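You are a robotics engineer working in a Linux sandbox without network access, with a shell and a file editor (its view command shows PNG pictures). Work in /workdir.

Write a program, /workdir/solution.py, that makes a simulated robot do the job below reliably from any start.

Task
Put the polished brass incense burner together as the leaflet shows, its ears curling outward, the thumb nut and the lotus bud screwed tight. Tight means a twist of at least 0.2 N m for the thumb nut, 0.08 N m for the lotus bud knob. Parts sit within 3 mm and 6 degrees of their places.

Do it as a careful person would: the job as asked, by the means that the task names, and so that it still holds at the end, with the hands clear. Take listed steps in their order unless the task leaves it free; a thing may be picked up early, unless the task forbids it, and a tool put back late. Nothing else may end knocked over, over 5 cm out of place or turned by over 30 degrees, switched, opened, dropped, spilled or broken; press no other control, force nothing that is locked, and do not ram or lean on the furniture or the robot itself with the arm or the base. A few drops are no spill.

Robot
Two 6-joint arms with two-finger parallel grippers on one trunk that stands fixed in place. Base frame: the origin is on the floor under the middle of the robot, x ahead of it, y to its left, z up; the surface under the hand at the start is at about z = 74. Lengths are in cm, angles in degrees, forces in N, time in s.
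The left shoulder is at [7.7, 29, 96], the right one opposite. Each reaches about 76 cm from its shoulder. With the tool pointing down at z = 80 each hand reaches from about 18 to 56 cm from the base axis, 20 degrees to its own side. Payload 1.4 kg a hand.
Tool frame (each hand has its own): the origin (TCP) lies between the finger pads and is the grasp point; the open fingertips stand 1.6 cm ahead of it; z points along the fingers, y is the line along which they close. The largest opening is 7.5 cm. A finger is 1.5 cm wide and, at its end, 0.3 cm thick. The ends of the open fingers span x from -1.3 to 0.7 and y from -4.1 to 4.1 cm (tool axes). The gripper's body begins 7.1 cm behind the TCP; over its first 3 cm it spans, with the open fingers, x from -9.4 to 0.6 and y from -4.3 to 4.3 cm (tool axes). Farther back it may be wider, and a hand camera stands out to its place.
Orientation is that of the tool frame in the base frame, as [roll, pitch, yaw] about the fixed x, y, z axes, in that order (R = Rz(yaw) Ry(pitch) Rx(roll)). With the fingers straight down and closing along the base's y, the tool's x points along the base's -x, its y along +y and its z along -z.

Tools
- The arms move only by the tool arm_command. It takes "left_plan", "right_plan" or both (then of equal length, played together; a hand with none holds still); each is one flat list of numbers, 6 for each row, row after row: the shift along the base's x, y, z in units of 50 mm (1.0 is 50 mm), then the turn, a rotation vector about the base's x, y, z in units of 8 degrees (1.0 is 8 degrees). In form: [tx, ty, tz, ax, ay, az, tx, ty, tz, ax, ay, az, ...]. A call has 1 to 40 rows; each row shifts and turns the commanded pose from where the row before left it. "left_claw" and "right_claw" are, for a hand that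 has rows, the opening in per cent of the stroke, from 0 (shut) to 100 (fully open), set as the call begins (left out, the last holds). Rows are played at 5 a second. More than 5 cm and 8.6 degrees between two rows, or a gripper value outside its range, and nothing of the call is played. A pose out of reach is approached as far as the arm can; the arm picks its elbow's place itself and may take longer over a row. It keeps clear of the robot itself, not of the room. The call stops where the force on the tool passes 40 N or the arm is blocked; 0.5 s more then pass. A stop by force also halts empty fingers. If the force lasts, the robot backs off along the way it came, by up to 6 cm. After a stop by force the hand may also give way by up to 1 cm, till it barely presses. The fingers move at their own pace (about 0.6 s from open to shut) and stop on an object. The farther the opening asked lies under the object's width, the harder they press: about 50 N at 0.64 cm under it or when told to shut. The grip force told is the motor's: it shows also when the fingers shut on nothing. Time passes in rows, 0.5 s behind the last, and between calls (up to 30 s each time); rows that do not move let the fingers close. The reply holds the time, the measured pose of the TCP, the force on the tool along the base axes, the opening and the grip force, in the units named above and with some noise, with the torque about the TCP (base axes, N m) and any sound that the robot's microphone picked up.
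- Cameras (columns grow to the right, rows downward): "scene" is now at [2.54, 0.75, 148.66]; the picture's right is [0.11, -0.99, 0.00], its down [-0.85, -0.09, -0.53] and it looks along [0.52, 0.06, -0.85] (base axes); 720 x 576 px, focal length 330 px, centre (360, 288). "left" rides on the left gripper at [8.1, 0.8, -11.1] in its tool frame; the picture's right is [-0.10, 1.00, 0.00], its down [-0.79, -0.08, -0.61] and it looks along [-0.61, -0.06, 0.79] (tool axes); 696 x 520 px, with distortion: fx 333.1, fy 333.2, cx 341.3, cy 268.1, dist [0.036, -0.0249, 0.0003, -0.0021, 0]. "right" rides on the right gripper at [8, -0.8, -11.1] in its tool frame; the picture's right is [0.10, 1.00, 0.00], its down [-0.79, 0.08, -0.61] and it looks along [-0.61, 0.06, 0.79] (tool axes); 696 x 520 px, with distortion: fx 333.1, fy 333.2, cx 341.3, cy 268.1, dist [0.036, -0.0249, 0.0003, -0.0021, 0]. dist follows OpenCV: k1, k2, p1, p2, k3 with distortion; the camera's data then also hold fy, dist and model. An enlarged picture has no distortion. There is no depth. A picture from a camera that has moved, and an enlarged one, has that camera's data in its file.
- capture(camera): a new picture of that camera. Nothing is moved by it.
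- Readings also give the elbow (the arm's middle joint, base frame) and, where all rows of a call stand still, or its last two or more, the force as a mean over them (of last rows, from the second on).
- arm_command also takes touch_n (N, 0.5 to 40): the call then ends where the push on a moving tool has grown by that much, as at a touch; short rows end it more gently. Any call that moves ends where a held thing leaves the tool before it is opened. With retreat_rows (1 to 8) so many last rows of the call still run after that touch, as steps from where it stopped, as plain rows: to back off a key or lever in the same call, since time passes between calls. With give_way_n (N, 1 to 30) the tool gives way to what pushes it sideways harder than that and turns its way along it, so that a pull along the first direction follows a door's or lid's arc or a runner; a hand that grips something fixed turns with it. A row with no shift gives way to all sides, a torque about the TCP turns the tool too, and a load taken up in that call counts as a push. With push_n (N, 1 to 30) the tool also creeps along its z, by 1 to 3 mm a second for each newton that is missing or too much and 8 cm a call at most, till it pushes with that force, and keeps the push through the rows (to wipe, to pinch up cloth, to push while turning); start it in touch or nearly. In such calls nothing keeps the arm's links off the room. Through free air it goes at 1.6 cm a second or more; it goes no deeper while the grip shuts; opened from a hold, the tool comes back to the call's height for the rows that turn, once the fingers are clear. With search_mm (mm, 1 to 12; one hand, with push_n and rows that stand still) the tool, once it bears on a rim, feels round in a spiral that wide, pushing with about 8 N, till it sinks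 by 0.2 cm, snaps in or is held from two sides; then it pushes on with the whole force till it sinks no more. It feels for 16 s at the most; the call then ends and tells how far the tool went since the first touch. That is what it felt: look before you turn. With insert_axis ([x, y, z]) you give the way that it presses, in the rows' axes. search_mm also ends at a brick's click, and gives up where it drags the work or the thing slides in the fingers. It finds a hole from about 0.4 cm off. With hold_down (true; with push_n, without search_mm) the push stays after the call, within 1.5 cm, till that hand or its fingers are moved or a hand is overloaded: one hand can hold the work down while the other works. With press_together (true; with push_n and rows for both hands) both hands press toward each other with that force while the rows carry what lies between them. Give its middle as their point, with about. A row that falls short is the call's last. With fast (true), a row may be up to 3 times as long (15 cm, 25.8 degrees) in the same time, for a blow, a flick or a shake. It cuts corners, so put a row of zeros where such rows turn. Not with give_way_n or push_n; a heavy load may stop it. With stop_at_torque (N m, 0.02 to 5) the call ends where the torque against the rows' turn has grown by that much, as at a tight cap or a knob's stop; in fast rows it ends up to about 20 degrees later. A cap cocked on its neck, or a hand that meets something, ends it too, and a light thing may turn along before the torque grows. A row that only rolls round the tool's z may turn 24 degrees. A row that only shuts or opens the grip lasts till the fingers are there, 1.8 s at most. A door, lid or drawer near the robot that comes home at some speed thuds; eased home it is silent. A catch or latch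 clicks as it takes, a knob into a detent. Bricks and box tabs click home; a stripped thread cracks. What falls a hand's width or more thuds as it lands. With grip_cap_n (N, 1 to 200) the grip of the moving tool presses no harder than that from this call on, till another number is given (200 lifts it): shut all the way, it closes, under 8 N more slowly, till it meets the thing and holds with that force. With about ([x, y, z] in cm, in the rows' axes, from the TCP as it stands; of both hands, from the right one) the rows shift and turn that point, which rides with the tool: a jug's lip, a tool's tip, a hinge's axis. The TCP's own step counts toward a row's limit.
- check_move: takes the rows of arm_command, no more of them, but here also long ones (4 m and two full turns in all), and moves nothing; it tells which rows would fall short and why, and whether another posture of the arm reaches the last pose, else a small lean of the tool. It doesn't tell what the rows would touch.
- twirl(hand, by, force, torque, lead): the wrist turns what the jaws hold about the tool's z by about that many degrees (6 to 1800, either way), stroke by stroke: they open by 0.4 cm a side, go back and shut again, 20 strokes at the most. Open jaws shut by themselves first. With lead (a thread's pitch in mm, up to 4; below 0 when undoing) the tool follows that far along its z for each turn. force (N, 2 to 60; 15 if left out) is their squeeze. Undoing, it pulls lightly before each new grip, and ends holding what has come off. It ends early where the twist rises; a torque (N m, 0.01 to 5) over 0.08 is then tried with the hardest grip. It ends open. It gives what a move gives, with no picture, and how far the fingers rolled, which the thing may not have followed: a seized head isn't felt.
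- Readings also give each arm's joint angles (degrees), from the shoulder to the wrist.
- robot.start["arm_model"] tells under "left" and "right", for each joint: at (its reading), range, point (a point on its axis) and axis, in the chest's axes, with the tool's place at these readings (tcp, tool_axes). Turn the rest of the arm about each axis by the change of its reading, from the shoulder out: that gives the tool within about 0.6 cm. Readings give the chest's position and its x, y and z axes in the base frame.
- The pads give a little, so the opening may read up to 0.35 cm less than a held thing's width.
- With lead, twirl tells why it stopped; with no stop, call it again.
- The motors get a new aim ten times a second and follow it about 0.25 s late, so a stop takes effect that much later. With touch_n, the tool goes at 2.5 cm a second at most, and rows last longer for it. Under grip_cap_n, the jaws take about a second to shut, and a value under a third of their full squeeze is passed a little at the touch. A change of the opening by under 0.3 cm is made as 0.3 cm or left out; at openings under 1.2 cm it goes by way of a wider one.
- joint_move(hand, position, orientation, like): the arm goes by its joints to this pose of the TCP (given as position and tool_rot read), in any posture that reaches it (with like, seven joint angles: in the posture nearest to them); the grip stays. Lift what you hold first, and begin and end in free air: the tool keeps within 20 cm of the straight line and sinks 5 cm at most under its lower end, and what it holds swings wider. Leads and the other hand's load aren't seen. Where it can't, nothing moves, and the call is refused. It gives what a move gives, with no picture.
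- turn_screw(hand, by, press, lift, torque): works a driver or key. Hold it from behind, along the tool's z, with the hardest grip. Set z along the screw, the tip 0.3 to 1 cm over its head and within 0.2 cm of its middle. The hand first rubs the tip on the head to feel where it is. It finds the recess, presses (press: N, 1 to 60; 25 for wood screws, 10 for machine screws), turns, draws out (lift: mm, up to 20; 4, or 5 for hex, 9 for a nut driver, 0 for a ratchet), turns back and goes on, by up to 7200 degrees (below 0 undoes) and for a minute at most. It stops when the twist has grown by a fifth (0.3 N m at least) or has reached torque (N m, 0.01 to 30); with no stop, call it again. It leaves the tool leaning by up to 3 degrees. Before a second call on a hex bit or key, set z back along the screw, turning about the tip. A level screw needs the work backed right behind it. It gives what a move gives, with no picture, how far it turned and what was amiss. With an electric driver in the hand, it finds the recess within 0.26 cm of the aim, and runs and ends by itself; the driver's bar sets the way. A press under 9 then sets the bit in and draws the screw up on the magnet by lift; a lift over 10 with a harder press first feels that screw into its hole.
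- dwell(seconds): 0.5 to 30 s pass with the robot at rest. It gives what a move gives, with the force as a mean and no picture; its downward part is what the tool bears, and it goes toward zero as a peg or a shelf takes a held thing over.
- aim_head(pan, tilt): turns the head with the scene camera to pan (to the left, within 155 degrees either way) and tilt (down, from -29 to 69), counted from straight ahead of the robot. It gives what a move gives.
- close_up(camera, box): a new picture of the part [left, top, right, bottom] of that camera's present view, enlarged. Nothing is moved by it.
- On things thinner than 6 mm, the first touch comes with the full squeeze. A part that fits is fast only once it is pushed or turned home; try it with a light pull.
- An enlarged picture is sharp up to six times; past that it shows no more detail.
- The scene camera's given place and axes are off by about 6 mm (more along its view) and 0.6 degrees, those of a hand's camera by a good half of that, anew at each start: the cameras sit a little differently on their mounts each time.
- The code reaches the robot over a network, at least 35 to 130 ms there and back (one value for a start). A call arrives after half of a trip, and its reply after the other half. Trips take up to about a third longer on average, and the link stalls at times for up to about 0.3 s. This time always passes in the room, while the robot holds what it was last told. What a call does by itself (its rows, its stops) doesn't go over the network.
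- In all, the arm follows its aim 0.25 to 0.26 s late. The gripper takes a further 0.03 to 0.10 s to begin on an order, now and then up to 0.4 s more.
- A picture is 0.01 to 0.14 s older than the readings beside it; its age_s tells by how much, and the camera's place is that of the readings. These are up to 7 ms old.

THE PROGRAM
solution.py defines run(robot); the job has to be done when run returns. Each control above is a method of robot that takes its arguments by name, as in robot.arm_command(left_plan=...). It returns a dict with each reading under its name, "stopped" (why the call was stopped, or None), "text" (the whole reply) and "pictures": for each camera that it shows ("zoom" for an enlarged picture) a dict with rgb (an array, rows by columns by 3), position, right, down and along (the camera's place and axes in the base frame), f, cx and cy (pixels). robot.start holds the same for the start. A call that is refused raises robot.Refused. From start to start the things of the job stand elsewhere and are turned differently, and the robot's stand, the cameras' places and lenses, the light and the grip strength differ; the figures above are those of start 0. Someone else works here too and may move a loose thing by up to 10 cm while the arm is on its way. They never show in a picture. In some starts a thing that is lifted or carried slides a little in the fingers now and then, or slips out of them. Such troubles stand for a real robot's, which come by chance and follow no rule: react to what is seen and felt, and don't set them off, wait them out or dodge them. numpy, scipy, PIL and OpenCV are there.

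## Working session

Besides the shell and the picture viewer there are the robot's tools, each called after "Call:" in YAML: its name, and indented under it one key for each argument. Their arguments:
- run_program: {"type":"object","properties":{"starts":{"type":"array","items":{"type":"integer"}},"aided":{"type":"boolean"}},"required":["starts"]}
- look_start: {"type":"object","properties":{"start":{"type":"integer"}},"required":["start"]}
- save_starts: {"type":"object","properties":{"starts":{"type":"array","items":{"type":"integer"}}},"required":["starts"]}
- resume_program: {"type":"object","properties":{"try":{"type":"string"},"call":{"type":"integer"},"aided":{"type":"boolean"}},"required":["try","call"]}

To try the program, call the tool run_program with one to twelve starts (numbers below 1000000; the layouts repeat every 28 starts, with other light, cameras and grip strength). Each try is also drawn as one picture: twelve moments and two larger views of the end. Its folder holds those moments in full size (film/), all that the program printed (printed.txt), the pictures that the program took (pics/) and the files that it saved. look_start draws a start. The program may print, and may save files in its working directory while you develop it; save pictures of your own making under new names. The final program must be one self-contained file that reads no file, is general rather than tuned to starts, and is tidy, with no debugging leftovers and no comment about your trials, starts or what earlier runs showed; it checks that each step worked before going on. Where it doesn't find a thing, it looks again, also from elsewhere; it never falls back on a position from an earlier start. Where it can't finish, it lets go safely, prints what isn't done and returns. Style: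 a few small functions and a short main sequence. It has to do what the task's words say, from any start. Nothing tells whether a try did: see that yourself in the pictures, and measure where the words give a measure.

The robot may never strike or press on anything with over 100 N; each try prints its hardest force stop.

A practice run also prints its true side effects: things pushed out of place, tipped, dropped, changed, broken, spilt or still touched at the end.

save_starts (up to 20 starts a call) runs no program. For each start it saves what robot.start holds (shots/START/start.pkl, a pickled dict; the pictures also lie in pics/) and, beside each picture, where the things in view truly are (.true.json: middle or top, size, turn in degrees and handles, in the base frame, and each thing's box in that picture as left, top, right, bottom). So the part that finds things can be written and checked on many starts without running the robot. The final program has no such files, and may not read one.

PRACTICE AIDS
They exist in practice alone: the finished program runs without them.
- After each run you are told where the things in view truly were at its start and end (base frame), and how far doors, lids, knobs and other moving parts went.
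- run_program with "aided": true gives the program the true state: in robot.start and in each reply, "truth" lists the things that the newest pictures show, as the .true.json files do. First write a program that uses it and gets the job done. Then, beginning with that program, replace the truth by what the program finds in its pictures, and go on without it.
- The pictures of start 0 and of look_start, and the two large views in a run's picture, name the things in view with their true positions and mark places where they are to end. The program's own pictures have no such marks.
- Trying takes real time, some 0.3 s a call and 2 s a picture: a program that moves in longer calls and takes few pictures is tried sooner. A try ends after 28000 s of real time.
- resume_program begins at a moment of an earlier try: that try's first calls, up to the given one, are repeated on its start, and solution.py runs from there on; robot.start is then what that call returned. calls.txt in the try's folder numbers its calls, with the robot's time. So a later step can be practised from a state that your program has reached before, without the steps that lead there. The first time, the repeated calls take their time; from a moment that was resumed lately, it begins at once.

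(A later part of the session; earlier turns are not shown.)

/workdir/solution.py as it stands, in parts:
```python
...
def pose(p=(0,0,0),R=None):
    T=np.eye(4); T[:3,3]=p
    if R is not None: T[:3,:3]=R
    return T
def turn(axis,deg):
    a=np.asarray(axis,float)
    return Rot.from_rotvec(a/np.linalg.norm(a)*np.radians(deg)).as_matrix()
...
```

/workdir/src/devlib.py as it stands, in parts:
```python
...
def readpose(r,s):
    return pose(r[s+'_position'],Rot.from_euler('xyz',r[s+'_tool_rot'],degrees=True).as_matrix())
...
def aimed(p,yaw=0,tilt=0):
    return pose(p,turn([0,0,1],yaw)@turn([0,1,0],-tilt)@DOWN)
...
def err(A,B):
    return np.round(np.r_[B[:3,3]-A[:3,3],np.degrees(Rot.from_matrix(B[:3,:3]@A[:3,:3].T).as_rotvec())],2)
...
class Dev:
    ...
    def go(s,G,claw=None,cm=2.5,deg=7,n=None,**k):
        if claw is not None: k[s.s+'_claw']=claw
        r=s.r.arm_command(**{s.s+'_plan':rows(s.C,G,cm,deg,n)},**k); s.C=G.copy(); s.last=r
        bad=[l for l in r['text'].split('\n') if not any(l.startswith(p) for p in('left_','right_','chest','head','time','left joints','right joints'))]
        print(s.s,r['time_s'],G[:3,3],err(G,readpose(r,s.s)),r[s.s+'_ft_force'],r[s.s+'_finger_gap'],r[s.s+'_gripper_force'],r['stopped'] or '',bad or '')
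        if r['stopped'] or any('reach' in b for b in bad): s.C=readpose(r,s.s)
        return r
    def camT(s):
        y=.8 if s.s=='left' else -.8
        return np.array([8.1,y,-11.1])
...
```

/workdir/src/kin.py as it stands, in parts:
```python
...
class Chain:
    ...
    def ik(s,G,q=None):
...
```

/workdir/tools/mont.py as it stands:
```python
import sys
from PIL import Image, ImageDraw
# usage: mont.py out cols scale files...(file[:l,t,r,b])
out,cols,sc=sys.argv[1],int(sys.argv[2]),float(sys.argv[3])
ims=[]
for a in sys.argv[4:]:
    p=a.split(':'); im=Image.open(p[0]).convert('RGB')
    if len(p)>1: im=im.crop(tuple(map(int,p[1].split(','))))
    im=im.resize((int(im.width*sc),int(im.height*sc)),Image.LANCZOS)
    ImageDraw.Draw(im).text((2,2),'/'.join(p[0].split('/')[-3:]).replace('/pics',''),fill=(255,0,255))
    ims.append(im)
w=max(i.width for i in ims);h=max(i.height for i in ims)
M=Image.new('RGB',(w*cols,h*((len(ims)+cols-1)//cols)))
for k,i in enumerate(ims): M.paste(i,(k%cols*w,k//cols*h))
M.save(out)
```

Call:
run_program:
  starts: [13]
  aided: true

```text
start 13: the program ran to its end; ended at 59 s after 65 calls; force stops 0; side effects: none; picture: runs/004_start13/film.png
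truly, at the start (base frame, cm): brass plinth middle [53.3, 14.8, 79.0], turned -67.0 degrees; burner stem middle [35.0, 37.1, 76.0], turned -56.0 degrees; burner bowl middle [55.0, 44.7, 78.1], turned 29.0 degrees; burner ear middle [57.2, -5.1, 78.3], turned 90.0 degrees; burner ear middle [57.2, -14.9, 78.3], turned -90.0 degrees; pierced burner lid middle [49.2, -4.9, 77.6], turned -157.0 degrees; thumb nut middle [51.6, -16.4, 76.3], turned -138.0 degrees; lotus bud knob middle [44.2, -17.5, 76.8], turned -90.0 degrees; long red lacquer board middle [52.5, 39.0, 74.4], turned -91.0 degrees; square red lacquer board middle [51.0, -10.0, 75.3], turned -90.0 degrees
truly, at the end (base frame, cm): brass plinth middle [53.3, 14.8, 79.0], turned -67.0 degrees; burner stem middle [35.0, 37.1, 76.0], turned -56.0 degrees; burner bowl middle [55.0, 44.7, 78.1], turned 29.0 degrees; burner ear middle [57.2, -5.1, 78.3], turned 90.0 degrees; burner ear middle [57.2, -14.9, 78.3], turned -90.0 degrees; pierced burner lid middle [49.2, -4.9, 77.6], turned -157.0 degrees; thumb nut middle [51.6, -16.4, 76.3], turned -138.0 degrees; lotus bud knob middle [44.2, -17.5, 76.8], turned -90.0 degrees; square red lacquer board middle [51.0, -10.0, 75.3], turned -90.0 degrees; long red lacquer board middle [52.5, 39.0, 74.4], turned -91.0 degrees; incense burner leaflet middle [77.5, 19.0, 87.3], turned -89.0 degrees
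nd 4.0 degrees)']
left 31.0 [30. 40. 98.] [ 1.4   0.03  0.73  0.4  -4.    0.11] [2.9, 0.1, -0.7] 7.5 0.0  
right 31.7 [ 28.59 -42.98  98.81] [ 0.   0.   0.  -0.1 -0.   0. ] [0.2, 0.0, 0.1] 7.5 0.1  
right 35.6 [43.15 -8.16 93.  ] [-0.25 -0.08  0.36  0.29  0.2   0.05] [2.3, 0.4, 0.6] 7.5 0.1  
right 37.0 [43.15 -8.16 83.72] [ 0.21  0.19  0.84  0.63 -0.54 -0.09] [-0.9, -1.2, 2.1] 7.5 0.0  
right 38.5 [43.15 -8.16 93.  ] [-0.24 -0.08 -0.8  -0.22  1.07  0.12] [0.2, 0.1, -3.6] 7.5 0.2  
right 40.3 [48.37 -4.46 93.  ] [  2.42   1.18   1.01  10.32 -16.09   1.31] [-6.8, -4.5, -2.7] 7.5 0.1  ['right hand out of reach, approached as far as the arm can: row 6 (row 6: joint 4 at its end (1 is at the shoulder); short by 0.4 cm and 3.0 degrees)']
right 41.1 [48.37 -4.46 86.75] [  3.22   1.77   7.34  11.39 -18.36   1.08] [-9.6, -6.2, -4.4] 7.5 0.1  ['right hand out of reach, approached as far as the arm can: row 1 (row 1: joint 4 at its end (1 is at the shoulder); short by 0.8 cm and 3.0 degrees)']
right 42.0 [51.59 -2.69 94.09] [ 0.94  0.58 -0.94  0.82 -1.37  0.  ] [-10.5, -6.7, -5.8] 7.5 0.0  
right 44.1 [ 39.71 -18.12  93.  ] [-4.76 -2.65 -2.36 -5.08 15.59 -0.46] [6.1, 2.3, 0.5] 7.5 0.1  
right 45.7 [ 39.71 -18.12  81.43] [-4.53 -2.69 -1.68 -4.45 13.7  -0.66] [-2.7, 1.2, 3.3] 7.5 0.0  
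right 47.4 [ 39.71 -18.12  93.  ] [-4.88 -2.84 -2.68 -4.93 14.91 -0.63] [1.0, 1.2, -2.1] 7.5 0.1  
right 48.7 [ 46.4  -14.67  93.  ] [-4.73 -2.78 -1.9   2.85 14.12 -0.22] [-5.1, -4.6, -1.2] 7.5 0.0  
right 50.3 [ 46.4  -14.67  81.22] [-4.4  -2.47 -1.51  3.   13.99 -0.29] [0.7, -0.8, 2.9] 7.5 0.1  
right 52.0 [ 46.4  -14.67  93.  ] [-4.88 -2.86 -2.89  2.21 15.55 -0.47] [0.1, 0.3, -2.8] 7.5 0.0  
right 53.0 [ 47.96 -14.1   93.  ] [-4.99 -2.84 -2.03 -0.21 14.6  -0.97] [-5.3, -1.9, -0.9] 7.5 0.0  
right 54.3 [ 47.96 -14.1   84.39] [-4.36 -2.51 -1.33  0.18 14.   -0.83] [0.3, 1.0, 4.0] 7.5 0.0  
right 55.8 [ 47.96 -14.1   93.  ] [-4.92 -2.85 -3.05 -0.64 15.8  -0.8 ] [-0.7, 0.5, -2.2] 7.5 0.0  
right 57.8 [ 56.04 -14.38  93.  ] [-2.06 -1.33 -1.3   0.46 -3.18 -2.96] [-12.9, -3.9, -5.1] 7.5 0.1  ['right hand out of reach, approached as far as the arm can: row 7 (row 7: joint 4 at its end (1 is at the shoulder); short by 1.2 cm and 6.0 degrees)']
right 58.7 [ 56.04 -14.38  85.55] [ 1.48 -0.17  3.26  1.97 -7.86 -1.8 ] [-12.0, -3.3, -4.6] 7.5 0.0  ['right hand out of reach, approached as far as the arm can: row 2 (row 2: joint 4 at its end (1 is at the shoulder); short by 1.1 cm and 1.0 degrees)']
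```

```bash
cd /workdir; D=$(ls -d runs/* | tail -1); ls $D/pics/*.png | xargs -n1 basename | tr '\n' ' '; python3 tools/mont.py v/a.png 4 0.6 $D/pics/*zoom.png
```

```text
000_left.png 000_right.png 000_scene.png 004_left.png 005_zoom.png 006_left.png 007_zoom.png 012_left.png 013_zoom.png 014_left.png 015_zoom.png 020_left.png 021_zoom.png 026_left.png 027_zoom.png 032_left.png 033_zoom.png 038_left.png 039_zoom.png 045_right.png 046_zoom.png 051_right.png 052_zoom.png 056_right.png 057_zoom.png 062_right.png 063_zoom.png 068_right.png 069_zoom.png 074_right.png 075_zoom.png 
```

View /workdir/v/a.png

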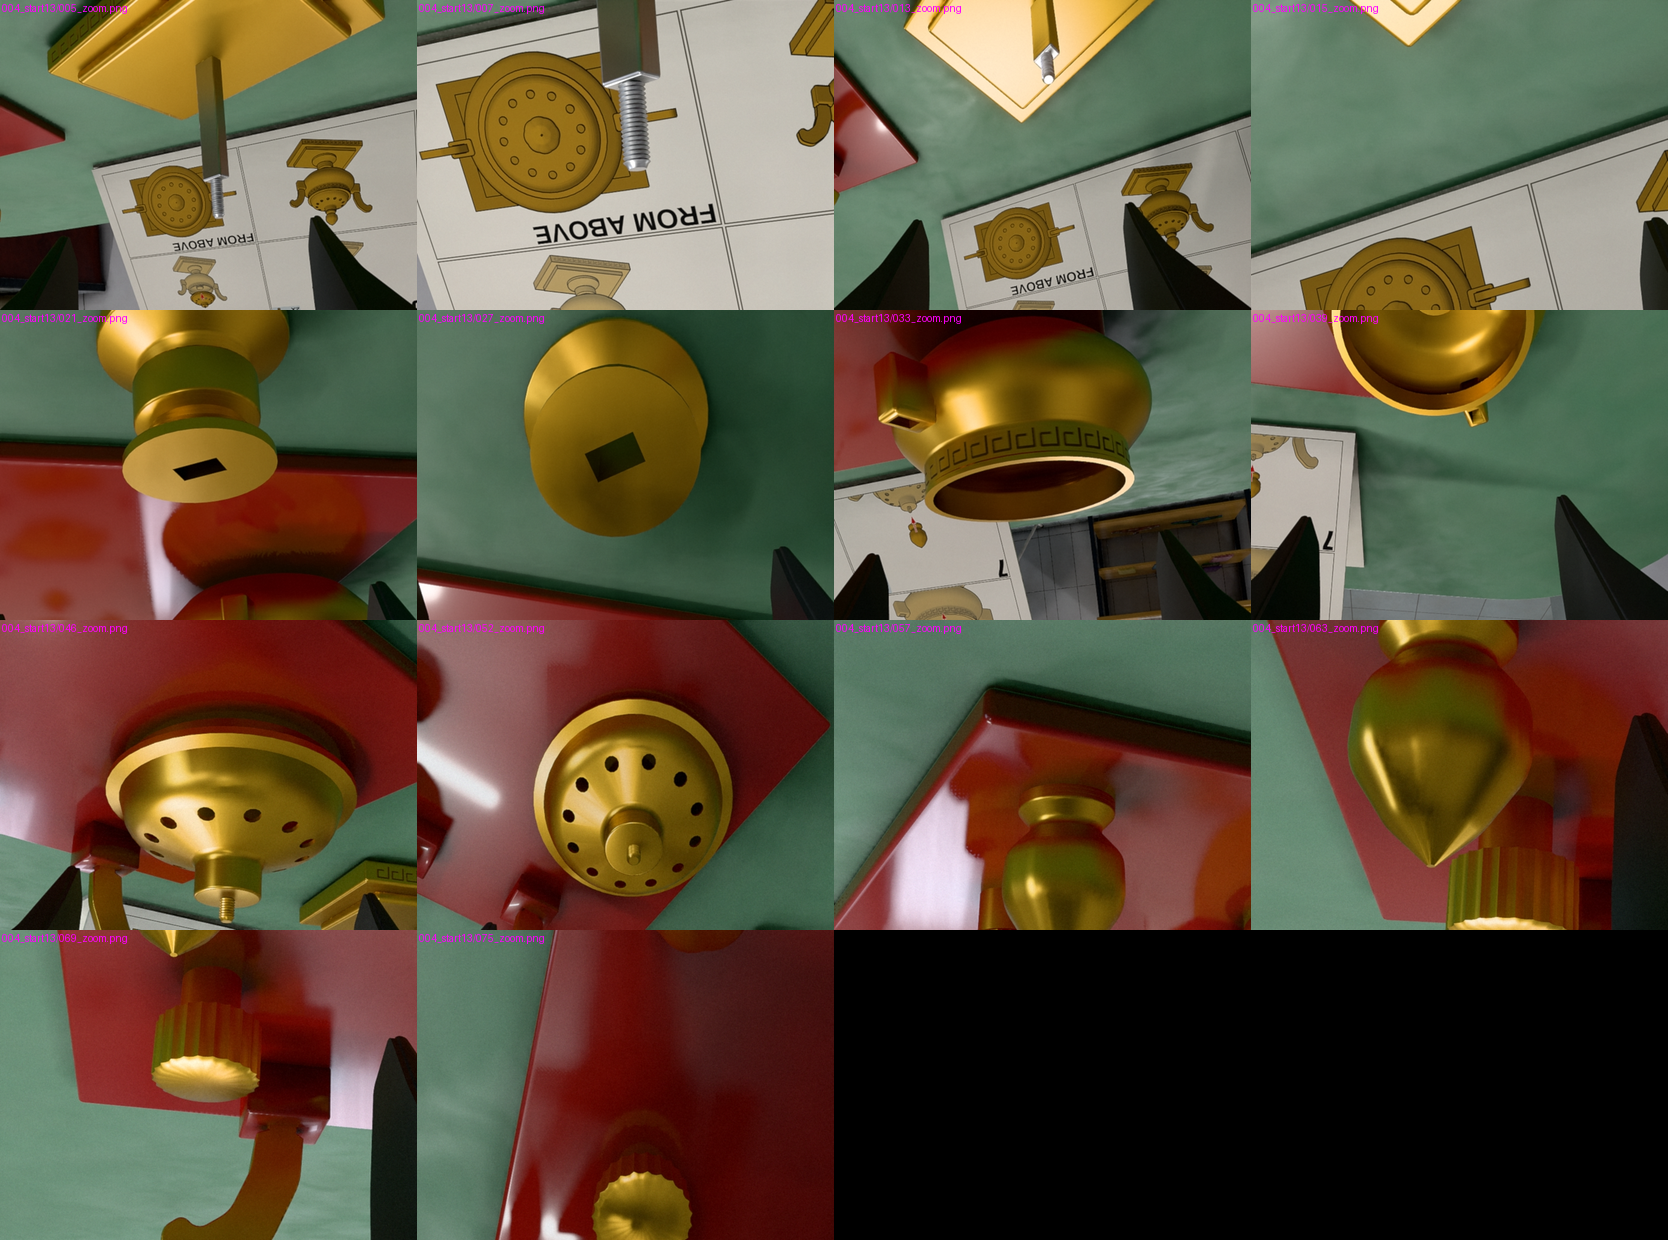

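```bash
cd /workdir
cat > src/vis.py <<'E'
import cv2


def unit(v):
    return v / (np.linalg.norm(v, axis=-1, keepdims=True) + 1e-12)


def apply(T, points):
    return np.asarray(points, float) @ T[:3, :3].T + T[:3, 3]


def nudged(T, step):
    """T shifted by step[:3] and turned about its own origin by the rotation vector step[3:] (radians)."""
    return pose(T[:3, 3] + step[:3], Rot.from_rotvec(step[3:]).as_matrix() @ T[:3, :3])


def difference(A, B):
    """The step that takes pose A to pose B."""
    return np.r_[B[:3, 3] - A[:3, 3], Rot.from_matrix(B[:3, :3] @ A[:3, :3].T).as_rotvec()]


def lathe(profile, n=64):
    a = np.arange(n) * 2 * np.pi / n
    return np.array([np.c_[r * np.cos(a), r * np.sin(a), np.full(n, z)] for r, z in profile])


def capped(rings):
    rings = np.array(rings, float)
    return np.array([rings[0] * 0 + rings[0].mean(0), *rings, rings[-1] * 0 + rings[-1].mean(0)])


def box(x, y, z0, z1, at=0.0):
    return capped([[(at + i * x / 2, j * y / 2, z) for i, j in ((1, 1), (-1, 1), (-1, -1), (1, -1))] for z in (z0, z1)])


class Mesh:
    """A shape made of stacks of rings, with the edges that a camera can see."""

    def __init__(self, *stacks):
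        faces, edges = [], []
        for P in stacks:
            Q = np.roll(P, -1, 1)
            N = unit(np.cross(Q[1:] - P[:-1], P[1:] - Q[:-1]))
            faces += [np.stack(t, 2).reshape(-1, 3, 3) for t in ((P[:-1], Q[:-1], Q[1:]), (P[:-1], Q[1:], P[1:]))]
            edges += [np.stack(e, 2).reshape(-1, 4, 3) for e in
                      ((P[1:-1], Q[1:-1], N[:-1], N[1:]), (P[:-1], P[1:], np.roll(N, 1, 1), N))]
        self.faces, self.edges = np.concatenate(faces), np.concatenate(edges)
        self.sharp = (self.edges[:, 2] * self.edges[:, 3]).sum(1) < 0.85
        low, high = self.faces.min((0, 1)), self.faces.max((0, 1))
        self.middle, self.size = (low + high) / 2, (high - low).max()

    def outline(self, view, T, count):
        """Points spread along the edges that face the view, with their directions, in the shape's own frame."""
        a, b, n1, n2 = self.edges.transpose(1, 0, 2)
        ray = apply(np.linalg.inv(T), view.T[:3, 3]) - a
        f1, f2 = (ray * n1).sum(1) > 0, (ray * n2).sum(1) > 0
        keep = (f1 != f2) | (self.sharp & f1)
        a, b = a[keep], b[keep]
        length = np.linalg.norm(view.project(apply(T, a))[0] - view.project(apply(T, b))[0], axis=1)
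        total = np.cumsum(length)
        at = np.arange(1, total[-1], max(3.0, total[-1] / count))
        i = np.searchsorted(total, at)
        return b[i] + (a - b)[i] * ((total[i] - at) / length[i])[:, None], unit(b - a)[i], (f1 != f2)[keep][i]


class View:
    """A picture without distortion and the pose of its camera."""

    def __init__(self, picture):
        U, _, V = np.linalg.svd(np.array([picture[k] for k in ("right", "down", "along")], float).T)
        self.read = pose(picture["position"], U @ V)
        self.T = self.read.copy()
        self.f, self.centre = picture["f"], np.array([picture["cx"], picture["cy"]]) - 0.5
        self.rgb = np.asarray(picture["rgb"]).astype(np.float32)
        self.size = np.array(self.rgb.shape[1::-1])
        r, g, b = cv2.split(cv2.GaussianBlur(self.rgb, (0, 0), 1.0) + 14)
        self.features = np.dstack([np.sqrt(r + g + b) / 12, 1.3 * (g - b) / (g + b), 1.3 * (r - g) / (r + g)])

    def project(self, points):
        c = (points - self.T[:3, 3]) @ self.T[:3, :3]
        depth = np.maximum(c[..., 2], 0.5)
        return self.centre + self.f * c[..., :2] / depth[..., None], depth

    def normals(self, points, directions):
        d = unit(self.project(points + 0.01 * directions)[0] - self.project(points)[0])
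        return np.c_[-d[:, 1], d[:, 0]]

    def clear(self, points, faces):
        """Which points lie in the picture and behind none of the triangles."""
        uv, depth = self.project(points)
        seen = ((uv > 4) & (uv < self.size - 5)).all(1)
        t, z = self.project(faces)
        e1, e2 = t[:, 1] - t[:, 0], t[:, 2] - t[:, 0]
        area = e1[:, 0] * e2[:, 1] - e1[:, 1] * e2[:, 0]
        k = (area < -1e-3) & (z.min(1) > 1)
        t, z, e1, e2, area = t[k], z[k], e1[k], e2[k], area[k]
        low, high = t.min(1), t.max(1)
        i, j = np.nonzero((uv[:, :1] >= low[:, 0]) & (uv[:, :1] <= high[:, 0]) & (uv[:, 1:] >= low[:, 1]) & (uv[:, 1:] <= high[:, 1]))
        d = uv[i] - t[j, 0]
        a = (d[:, 0] * e2[j, 1] - d[:, 1] * e2[j, 0]) / area[j]
        b = (e1[j, 0] * d[:, 1] - e1[j, 1] * d[:, 0]) / area[j]
        inside = (a > 1e-3) & (b > 1e-3) & (a + b < 1.001)
        nearness = (1 - a - b) / z[j, 0] + a / z[j, 1] + b / z[j, 2]
        seen[i[inside & (nearness * (depth[i] - 0.3) > 1)]] = False
        return seen

    def profiles(self, uv, normals, reach):
        """Edge strength, from 0 to 1, along each normal from -reach to reach pixels."""
        t = np.arange(-reach - 1, reach + 2)[None, :, None] * normals[:, None] + uv[:, None]
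        along = 1.5 * normals[:, None, ::-1] * [1, -1]
        f = sum(cv2.remap(self.features, (t + k * along).astype(np.float32), None, cv2.INTER_LINEAR,
                          borderMode=cv2.BORDER_REPLICATE) for k in (-1, 0, 1)) / 3
        s = np.linalg.norm(f[:, 2:] - f[:, :-2], axis=2)
        return s / (s + 0.08)


class Body:
    def __init__(self, mesh, T):
        self.mesh, self.T = mesh, T


def visible(view, body, others, count=700):
    """The body's edge points and directions (own frame) that nothing hides in the view."""
    points, directions, rim = body.mesh.outline(view, body.T, count)
    faces = np.concatenate([apply(b.T, b.mesh.faces) for b in {id(b): b for b in (body, *others)}.values()])
    seen = view.clear(apply(body.T, points), faces)
    return points[seen], directions[seen], rim[seen]


def nearest_edges(view, body, points, directions, reach):
    """For each point: its place in the picture, its normal, and the offset and strength of the likeliest edge."""
    X = apply(body.T, points)
    uv, n = view.project(X)[0], view.normals(X, directions @ body.T[:3, :3].T)
    s = view.profiles(uv, n, int(reach) + 2)
    t = np.arange(1, s.shape[1] - 1) - s.shape[1] // 2
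    a, b, c = s[:, :-2], s[:, 1:-1], s[:, 2:]
    merit = b * ((b >= a) & (b > c)) * np.exp(-(t / reach) ** 2)
    i, k = np.arange(len(s)), merit.argmax(1)
    a, b, c = a[i, k], b[i, k], c[i, k]
    offset = t[k] + np.clip(0.5 * (c - a) / (2 * b - a - c + 1e-9), -0.5, 0.5)
    return uv, n, offset, np.where(merit[i, k] > 0, np.clip((b - 0.15) / 0.45, 0, 1), 0)


def fit(views, bodies, loose, blockers=(), reaches=(16, 8, 4, 2.5)):
    """Moves the loose bodies and views, given as {thing: (cm, degrees) of doubt}, till the edges match the pictures.
    Gives for each body the share of its visible edges that were found."""
    index = {thing: 6 * i for i, thing in enumerate(loose)}
    first = {thing: thing.T.copy() for thing in loose}
    prior = np.concatenate([np.r_[np.ones(3) * cm, np.radians(np.ones(3) * deg)] for cm, deg in loose.values()]) ** -2.0
    for reach in reaches:
        pairs = [(v, b, *visible(v, b, [*bodies, *blockers])[:2]) for v in views for b in bodies]
        pairs = [p for p in pairs if len(p[2]) > 3]
        for _ in range(4):
            H = np.diag(prior)
            g = prior * np.concatenate([difference(thing.T, first[thing]) for thing in loose])
            found = {b: [np.zeros(1)] for b in bodies}
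            for view, body, points, directions in pairs:
                uv, n, offset, strength = nearest_edges(view, body, points, directions, reach)
                X = apply(body.T, points)
                G = np.c_[n, -((uv - view.centre) * n).sum(1) / view.f] @ view.T[:3, :3].T
                G *= (view.f / view.project(X)[1])[:, None]
                J = np.zeros((len(X), len(g)))
                for thing, sign in ((body, 1), (view, -1)):
                    if thing in index:
                        J[:, index[thing]:index[thing] + 6] = sign * np.c_[G, np.cross(X - thing.T[:3, 3], G)]
                w = strength / (1 + (2.5 * offset / reach) ** 2) / reach ** 2
                H += J.T @ (J * w[:, None])
                g += J.T @ (w * offset)
                found[body].append(strength * (np.abs(offset) < 1.5))
            step = np.linalg.solve(H, g)
            for thing, i in index.items():
                thing.T = nudged(thing.T, step[i:i + 6])
    return [np.concatenate(found[b]).mean() for b in bodies]


def best_shift(view, body, others, radius):
    """The shift in the picture, within radius pixels, at which the body's edges match best, and how well."""
    k = max(1.0, radius / 24, body.mesh.size * view.f / view.project(body.T[:3, 3])[1] / 130)
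    if getattr(view, "coarse", (0,))[0] != round(k, 1):
        small = cv2.resize(view.features, None, fx=1 / round(k, 1), fy=1 / round(k, 1), interpolation=cv2.INTER_AREA)
        gy, gx = np.gradient(small, axis=(0, 1))
        s = [np.linalg.norm(gx * np.cos(a) + gy * np.sin(a), axis=2) for a in np.arange(8) * np.pi / 8]
        s = np.array([cv2.GaussianBlur(e / (e + 0.05), (0, 0), 0.7) for e in s])
        view.coarse = round(k, 1), s - 0.7 * np.roll(s, 4, 0)
    k, maps = view.coarse
    points, directions, _ = visible(view, body, others, 250)
    if len(points) < 10:
        return np.zeros(2), 0.0
    X = apply(body.T, points)
    uv, n = np.round(view.project(X)[0] / k).astype(int), view.normals(X, directions @ body.T[:3, :3].T)
    bins = np.round(np.arctan2(n[:, 1], n[:, 0]) * 8 / np.pi).astype(int) % 8
    r = int(radius / k) + 1
    padded = np.pad(maps, ((0, 0), (r, r + 1), (r, r + 1)))
    score = np.mean([padded[b, v:v + 2 * r + 1, u:u + 2 * r + 1] for b, (u, v) in zip(bins, uv)], 0)
    v, u = np.unravel_index(score.argmax(), score.shape)
    return np.array([u - r, v - r]) * k, float(score.max())
E
cat > tools/dv.py <<'E'
import json,pickle,glob,os,sys
from PIL import Image
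for _f in ('kin','vis','parts','devlib'):
    exec(open(f'/workdir/src/{_f}.py').read())
def load(path):
    path=path.replace('.png',''); p=json.load(open(path+'.json')); p['rgb']=np.array(Image.open(path+'.png').convert('RGB'))
    if 'dist' in p and any(p['dist']):
        K=np.array([[p['f'],0,p['cx']-.5],[0,p['fy'],p['cy']-.5],[0,0,1]]); p['rgb']=cv2.undistort(p['rgb'],K,np.array(p['dist'],float))
    v=View(p); v.name=path; return v
def draw(view,bodies,blockers=(),sc=1,flip=False):
    im=cv2.resize(view.rgb.astype(np.uint8),None,fx=sc,fy=sc,interpolation=cv2.INTER_CUBIC)
    for b in bodies:
        P,D,_=visible(view,b,[*bodies,*blockers],500)
        if len(P)<1: continue
        uv,n,o,s=nearest_edges(view,b,P,D,2.5)
        for p,oo,ss in zip(uv,o,s):
            cv2.circle(im,tuple(np.round(((p+.5)*sc-.5)*16).astype(int)),14,(0,255,255) if abs(oo)<1.5 and ss>.3 else (255,0,255),-1,cv2.LINE_AA,4)
    return im[::-1,::-1] if flip else im
def mont(ims,cols,out='/workdir/v/a.png',sc=1):
    h=max(i.shape[0] for i in ims);w=max(i.shape[1] for i in ims)
    M=np.zeros((h*((len(ims)+cols-1)//cols),w*cols,3),np.uint8)
    for k,i in enumerate(ims): M[k//cols*h:k//cols*h+i.shape[0],k%cols*w:k%cols*w+i.shape[1]]=i
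    if sc!=1: M=cv2.resize(M,None,fx=sc,fy=sc,interpolation=cv2.INTER_AREA)
    Image.fromarray(M).save(out)
def swing(view,shift):
    view.T=view.T.copy(); view.T[:3,:3]=view.T[:3,:3]@Rot.from_rotvec([shift[1]/view.f,-shift[0]/view.f,0]).as_matrix()
def at(x,y,z,yaw=0): return pose([x,y,z],turn([0,0,1],yaw))
E
python3 - <<'E'
from PIL import Image
P='/workdir/runs/004_start13/pics/'
ims=[Image.open(P+f'{n:03d}_zoom.png').rotate(180) for n in (5,21,33,46)]
print(ims[0].size)
M=Image.new('RGB',(1392,1040))
for k,i in enumerate(ims): M.paste(i,(k%2*696,k//2*520))
M.save('/workdir/v/a.png')
E
cat runs/004_start13/pics/021_zoom.json; cat runs/004_start13/printed.txt | head -12
```

```text
(696, 517)
{"position": [17.65, 33.05, 86.83], "right": [-0.1623, 0.9849, 0.0599], "down": [0.2404, -0.0193, 0.9705], "along": [0.957, 0.172, -0.2337], "f": 1144.3, "cx": 319.3, "cy": 627.0, "age_s": 0.043}left 0.8 [33.65 19.97 96.4 ] [0.01 0.02 0.   0.   0.   0.  ] [-1.0, 0.1, -0.7] 7.5 0.1  
left 3.1 [44.8  16.72 93.  ] [ 0.03  0.13 -0.24  0.34  0.84  0.77] [5.0, -2.3, 0.1] 7.5 0.0  
left 4.3 [44.8  16.72 85.87] [ 0.1   0.01  0.51 -0.02 -0.31  0.67] [0.7, -0.3, 2.0] 7.5 0.1  
left 5.7 [44.8  16.72 93.  ] [-0.16  0.12 -0.85  0.35  0.62  0.64] [0.3, -0.8, -3.8] 7.5 0.0  
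left 7.5 [51.82 14.44 93.  ] [-0.86  0.21 -0.28 -0.11 -2.28 -0.04] [-4.7, 1.3, -2.1] 7.5 0.0  ['left hand out of reach, approached as far as the arm can: row 6 (row 6: joint 4 at its end (1 is at the shoulder); short by 0.6 cm and 3.0 degrees)']
left 8.5 [51.82 14.44 88.07] [-0.28  0.07  0.74 -0.03  0.22  0.19] [0.1, 0.1, 1.3] 7.5 0.0  
left 9.5 [51.82 14.44 93.  ] [ 0.35 -0.1  -2.98 -0.71 -1.87  0.19] [-0.8, 0.2, 1.1] 7.5 0.1  ['left hand out of reach, approached as far as the arm can: row 1 (row 1: joint 4 at its end (1 is at the shoulder); short by 1.3 cm and 0.0 degrees)']
left 12.7 [30.85 35.24 93.  ] [-0.03  0.2  -0.78 -0.17  0.37 -0.06] [1.5, -1.3, -1.9] 7.5 0.1  
left 14.2 [30.85 35.24 81.78] [-0.16  0.25  1.57 -0.34  1.05 -0.26] [0.4, 0.2, 3.9] 7.5 0.0  ["left hand out of reach, approached as far as the arm can: row 5 (row 5: the arm would meet the robot's body; short by 1.8 cm and 0.0 degrees)"]
left 15.7 [30.69 35.49 93.  ] [-0.28 -0.22 -0.68 -0.07  0.29 -0.1 ] [0.5, 0.5, -3.5] 7.5 0.0  
left 17.7 [36.7 36.7 93. ] [-0.24 -0.06 -0.2   0.19 -0.36 -0.22] [-4.4, -0.8, -2.0] 7.5 0.1  
left 19.1 [36.7  36.7  83.15] [ 0.09  0.01  0.25  0.24 -0.56 -0.12] [1.8, 0.0, 1.7] 7.5 0.0  
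```

View /workdir/v/a.png

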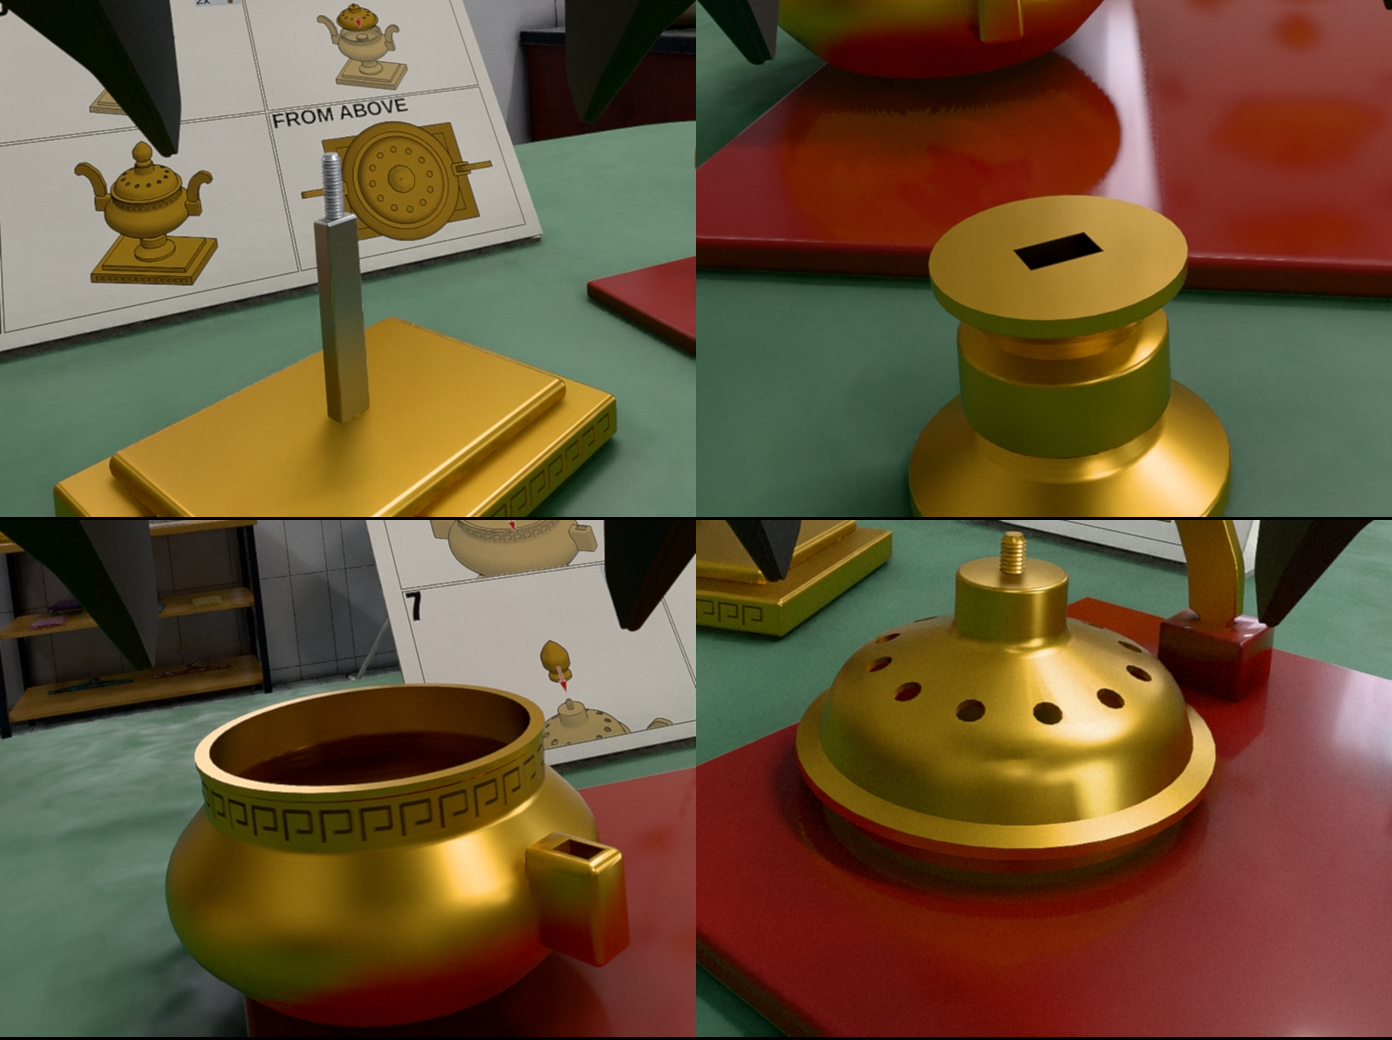

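```bash
cd /workdir; touch src/parts.py; cat > tools/shape.py <<'E'
import sys; sys.path.insert(0,'/workdir/tools')
from dv import *
def rbox(x,y,z0,z1,r,at=0.):
    def ring(d,z):
        a,b=x/2-d,y/2-d
        return [(at+i*a,j*b,z) for i,j in((1,1),(-1,1),(-1,-1),(1,-1))]
    return capped([ring(0,z0),ring(0,z1-r),ring(r*.15,z1-r*.5),ring(r*.5,z1-r*.15),ring(r,z1)])
def slot(x,y,z,at=0.):
    return box(x,y,z-.01,z,at)[2:]
def mouth(x,y,z,at=0.):
    b=box(x,y,z-.002,z,at); return b[1:]
def coarse(v,b,others=(),deg=8,yaws=(0,)):
    T=b.T.copy(); best=None
    for y in yaws:
        b.T=T@pose(R=turn([0,0,1],y))
        sh,sc=best_shift(v,b,others,v.f*np.radians(deg))
        if best is None or sc>best[0]: best=(sc,sh,b.T)
    b.T=best[2]
    uv=v.project(apply(b.T,b.mesh.middle))[0]
    a=unit(np.r_[(uv-v.centre)/v.f,1]); c=unit(np.r_[(uv+best[1]-v.centre)/v.f,1])
    v.T=v.T.copy(); v.T[:3,:3]=v.T[:3,:3]@Rot.from_rotvec(np.cross(c,a)).as_matrix()
    return best[0]
def shapefit(make,P,sig,items,reaches=(16,10,6,4,3,2.5,2.5),quiet=False):
    """P dict of params; sig dict name->sigma(cm); items [(view,T)]: each object pose is free"""
    names=[k for k in P if sig.get(k,sig['*'])>0]; P=dict(P); P0=dict(P)
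    bodies=[Body(None,T.copy()) for v,T in items]; first=[T.copy() for v,T in items]
    for reach in reaches:
      for it in range(3):
        M=make(P); dM=[(make({**P,k:P[k]+1e-3}).edges[:,:2]-M.edges[:,:2])/1e-3 for k in names]
        n=len(names); N=n+6*len(items); H=np.zeros((N,N)); g=np.zeros(N)
        for i,k in enumerate(names): w=sig.get(k,sig['*'])**-2; H[i,i]=w; g[i]=w*(P0[k]-P[k])
        rep=[]
        for j,((v,_),b) in enumerate(zip(items,bodies)):
            b.mesh=M; s=n+6*j
            pr=np.r_[np.ones(3)*1.5,np.ones(3)*.08]**-2; H[s:s+6,s:s+6]+=np.diag(pr); g[s:s+6]+=pr*difference(b.T,first[j])
            a,c,n1,n2=M.edges.transpose(1,0,2); ray=apply(np.linalg.inv(b.T),v.T[:3,3])-a
            f1,f2=(ray*n1).sum(1)>0,(ray*n2).sum(1)>0; idx=np.nonzero((f1!=f2)|(M.sharp&f1))[0]
            L=np.linalg.norm(v.project(apply(b.T,a[idx]))[0]-v.project(apply(b.T,c[idx]))[0],axis=1); tot=np.cumsum(L)
            t=np.arange(1,tot[-1],max(3,tot[-1]/1200)); i=np.searchsorted(tot,t); fr=((tot[i]-t)/L[i])[:,None]; e=idx[i]
            p=c[e]+(a[e]-c[e])*fr; ok=v.clear(apply(b.T,p),apply(b.T,M.faces)); p,e,fr=p[ok],e[ok],fr[ok]
            uv,nn,off,st=nearest_edges(v,b,p,unit(c[e]-a[e]),reach); X=apply(b.T,p)
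            G=np.c_[nn,-((uv-v.centre)*nn).sum(1)/v.f]@v.T[:3,:3].T*(v.f/v.project(X)[1])[:,None]
            J=np.zeros((len(X),N)); J[:,s:s+6]=np.c_[G,np.cross(X-b.T[:3,3],G)]
            Gl=G@b.T[:3,:3]
            for q,d in enumerate(dM): J[:,q]=((d[e,1]+(d[e,0]-d[e,1])*fr)*Gl).sum(1)
            w=st/(1+(2.5*off/reach)**2)/reach**2
            H+=J.T@(J*w[:,None]); g+=J.T@(w*off); rep.append(np.mean(st*(abs(off)<1.5)))
        st=np.linalg.solve(H,g)
        for i,k in enumerate(names): P[k]+=st[i]
        for j,b in enumerate(bodies): b.T=nudged(b.T,st[n+6*j:n+6*j+6])
    sd=np.sqrt(np.diag(np.linalg.inv(H)))
    if not quiet:
        print('found',np.round(rep,2)); print(', '.join(f'{k}={P[k]:.3f}'+(f'(+-{sd[names.index(k)]:.2f})' if k in names and sd[names.index(k)]>.015 else '') for k in P))
    for b in bodies: b.mesh=make(P)
    return P,bodies
def prof(P,n): return [(P[f'r{i}'],P[f'z{i}']) for i in range(n)]
def pdict(pr): 
    d={}
    for i,(r,z) in enumerate(pr): d[f'r{i}']=r; d[f'z{i}']=z
    return d
E
cat > /tmp/f1.py <<'E'
import sys; sys.path.insert(0,'/workdir/tools')
from shape import *
A='/workdir/runs/004_start13/pics/%03d_zoom'; B='/workdir/runs/002_start0/pics/%03d_zoom'
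ims=[]
def do(make,P,sig,L):
    items=[]
    for f,T in L:
        v=load(f); b=Body(make(P),T); coarse(v,b,deg=8 if '13' in f else 1.5); items.append((v,T))
    P,bs=shapefit(make,P,sig,items)
    for (v,T),b in zip(items,bs): ims.append(draw(v,[b],flip='13' in v.name))
    return P
def plinth(P): return Mesh(box(P['L'],P['W'],0,P['h']),box(P['L2'],P['W2'],P['h'],P['h2']),box(P['px'],P['py'],P['h2'],P['hs']),lathe([(0,P['hs']),(P['r'],P['hs']),(P['r'],P['top']-.1),(P['r']-.08,P['top']),(0,P['top'])],16))
do(plinth,dict(L=14,W=10,h=1.4,L2=12,W2=8,h2=2.,px=1.1,py=.7,hs=8.4,r=.25,top=10.1),{'*':.3,'L':.01},[(A%5,at(53.3,14.8,74,-67)),(A%13,at(53.3,14.8,74,-67)),(B%10,at(52,9.6,74,-109))])
def stem(P): return Mesh(lathe([(0,0),(P['R'],0),(P['R'],P['h0']),(P['r1'],P['h1']),(P['r2'],P['h2']),(P['r2'],P['h3']),(P['r4'],P['h3']+.1),(P['r4'],P['h5']),(P['rt'],P['h6']),(P['rt'],P['H']),(0,P['H'])]),mouth(P['sx'],P['sy'],P['H']+.005))
do(stem,dict(R=2.7,h0=.4,r1=1.5,h1=1.3,r2=1.72,h2=1.55,h3=2.6,r4=1.3,h5=3.5,rt=2.,h6=3.7,H=4.,sx=1.2,sy=.8),{'*':.2,'R':.005},[(A%21,at(35,37.1,74,-56)),(A%27,at(35,37.1,74,-56))])
mont(ims,3,sc=.75)
E
time python3 /tmp/f1.py
```

```text
found [0.78 0.14 0.85]
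L=14.000, W=9.853(+-0.02), h=1.449(+-0.02), L2=11.435(+-0.02), W2=7.875(+-0.02), h2=2.121(+-0.02), px=1.145(+-0.02), py=0.630(+-0.02), hs=8.272(+-0.04), r=0.286, top=10.227(+-0.05)
found [0.86 0.92]
R=2.700, h0=0.224(+-0.04), r1=1.719, h1=1.389(+-0.05), r2=1.733, h2=1.404(+-0.04), h3=2.565(+-0.04), r4=1.431(+-0.02), h5=3.501(+-0.05), rt=2.098, h6=3.610(+-0.04), H=3.894(+-0.04), sx=1.274, sy=0.771
real	0m5.384s
user	0m4.930s
sys	0m0.361s
```

View /workdir/v/a.png

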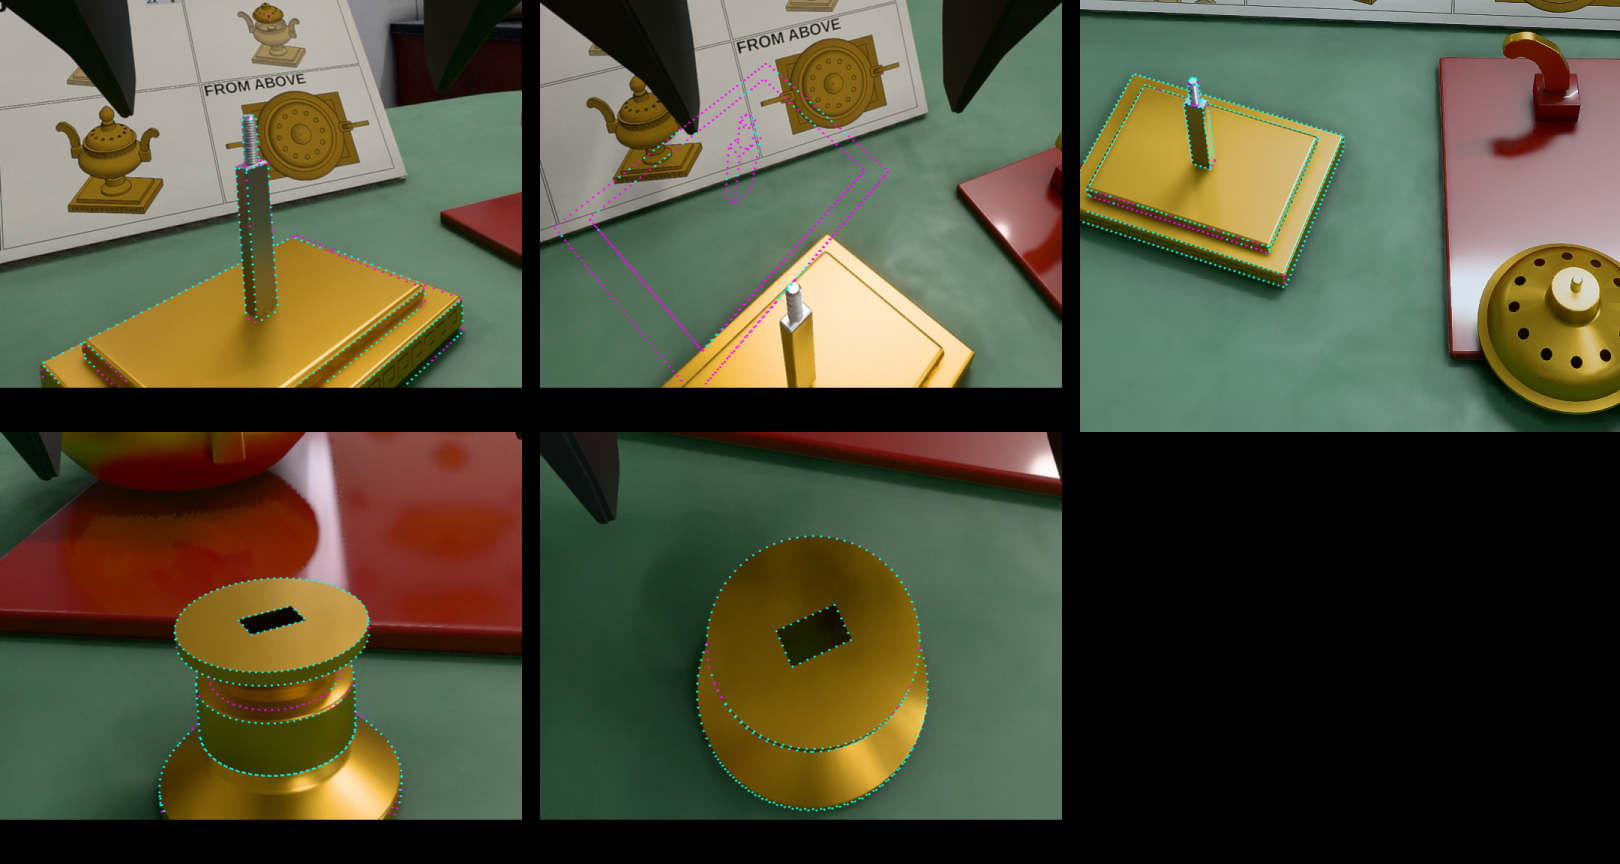

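```bash
cd /workdir; cat > /tmp/f2.py <<'E'
import sys; sys.path.insert(0,'/workdir/tools')
from shape import *
M=Mesh(box(14,10,0,1.4),box(11.5,7.9,1.4,2.1),box(1.2,.7,2.1,8.3),lathe([(0,8.3),(.3,8.3),(.3,10),(.2,10.1),(0,10.1)],16))
for n in ('004_left','012_left','013_zoom'):
    v=load('/workdir/runs/004_start13/pics/'+n); b=Body(M,at(53.3,14.8,74,-67))
    print(coarse(v,b,deg=20),fit([v],[b],{v:(2,5)}),err(v.read,v.T),v.read[:3,3],v.f)
E
python3 /tmp/f2.py
cat >> src/devlib.py <<'E'
def zoom(robot,A,P,size):
    T=readpose(A.last,A.s); sg=1 if A.s=='left' else -1
    M=np.array([[-.1*sg,1,0],[-.79,-.08*sg,-.61],[-.61,-.06*sg,.79]])
    d=M@(apply(np.linalg.inv(T),P)-A.camT())
    u,v=341+333*d[0]/d[2],268+333*d[1]/d[2]; h=min(260,max(44,size/2*333/d[2])); w=h*696/520
    u=np.clip(u,w,696-w); v=np.clip(v,h,520-h)
    return robot.close_up(camera=A.s,box=[int(u-w),int(v-h),int(u+w),int(v+h)])
E
cat > /tmp/e.py <<'E'
def run(robot):
    L=Dev(robot,'left'); R=Dev(robot,'right'); ch={s:Chain(robot.start,s) for s in('left','right')}
    log=[]
    def look(A,P,az,tilt,dist,size,tag,up=True):
        G=A.view(P,az,tilt,dist,8)
        if ch[A.s].ik(G)[1]>.05: print('skip',tag,az,tilt); return
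        if up:
            H=A.C.copy(); H[2,3]=max(H[2,3],88); A.go(H)
            H=G.copy(); H[2,3]=max(H[2,3],88); A.go(H)
        r=A.go(G)
        z=zoom(robot,A,P,size); log.append((tag,A.s,{k:v for k,v in r.items() if k!='pictures'},z['pictures']['zoom']))
    P=[53.3,14.8,78]
    for az,tilt,dist in [(-18,45,28),(-18,30,28),(-18,15,28),(-18,30,28),(-50,30,28),(-70,15,30),(-18,30,28),(10,30,28),(35,15,30),(-18,30,28),(-18,30,36),(-18,30,28),(-18,10,32),(-40,5,32)]:
        look(L,P,az,tilt,dist,19,'plinth',False)
    for az,tilt in[(14,30),(-20,15),(14,0),(50,-10),(-30,-15)]: look(L,[35,37.1,76],az,tilt,19,10,'stem')
    for az,tilt in[(-15,45),(25,45),(17,20),(-10,15),(50,20)]: look(L,[55,44.7,78],az,tilt,26,19,'bowl')
    H=L.C.copy(); H[2,3]=92; L.go(H); L.go(aimed([30,45,96]))
    for az,tilt,dist in[(45,40,34),(20,40,38),(60,30,38)]: look(R,P,az,tilt,dist,19,'plinth')
    for az,tilt in[(35,45),(60,30),(30,15),(10,15)]: look(R,[49.2,-4.9,77.6],az,tilt,22,14,'lid')
    for az,tilt in[(18,50),(-10,30),(40,10)]: look(R,[44.2,-17.5,76.8],az,tilt,19,8,'bud')
    for az,tilt in[(-15,50),(45,30),(0,10)]: look(R,[51.6,-16.4,76.3],az,tilt,20,8,'nut')
    for az,tilt in[(-10,50),(35,35),(15,20)]: look(R,[57.2,-14.9,78.3],az,tilt,22,12,'ear')
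    pickle.dump(log,open('log.pkl','wb'))
E
cat src/kin.py src/vis.py src/devlib.py /tmp/e.py > solution.py
```

```text
0.44655972220372975 [np.float64(0.7611669156862342)] [ 0.08  0.28  0.91 -1.39 -2.21 -1.23] [32.2  21.46 88.34] 333.1
0.2359368400709676 [np.float64(0.7596047619231662)] [ -0.31  -0.39   1.08  -4.62 -13.48  -0.13] [43.29 17.94 99.12] 333.1
0.21037995059311404 [np.float64(0.5044130492495017)] [ -1.59   0.33   0.21  -6.82 -15.62   1.55] [43.39 17.88 99.14] 634.0
```

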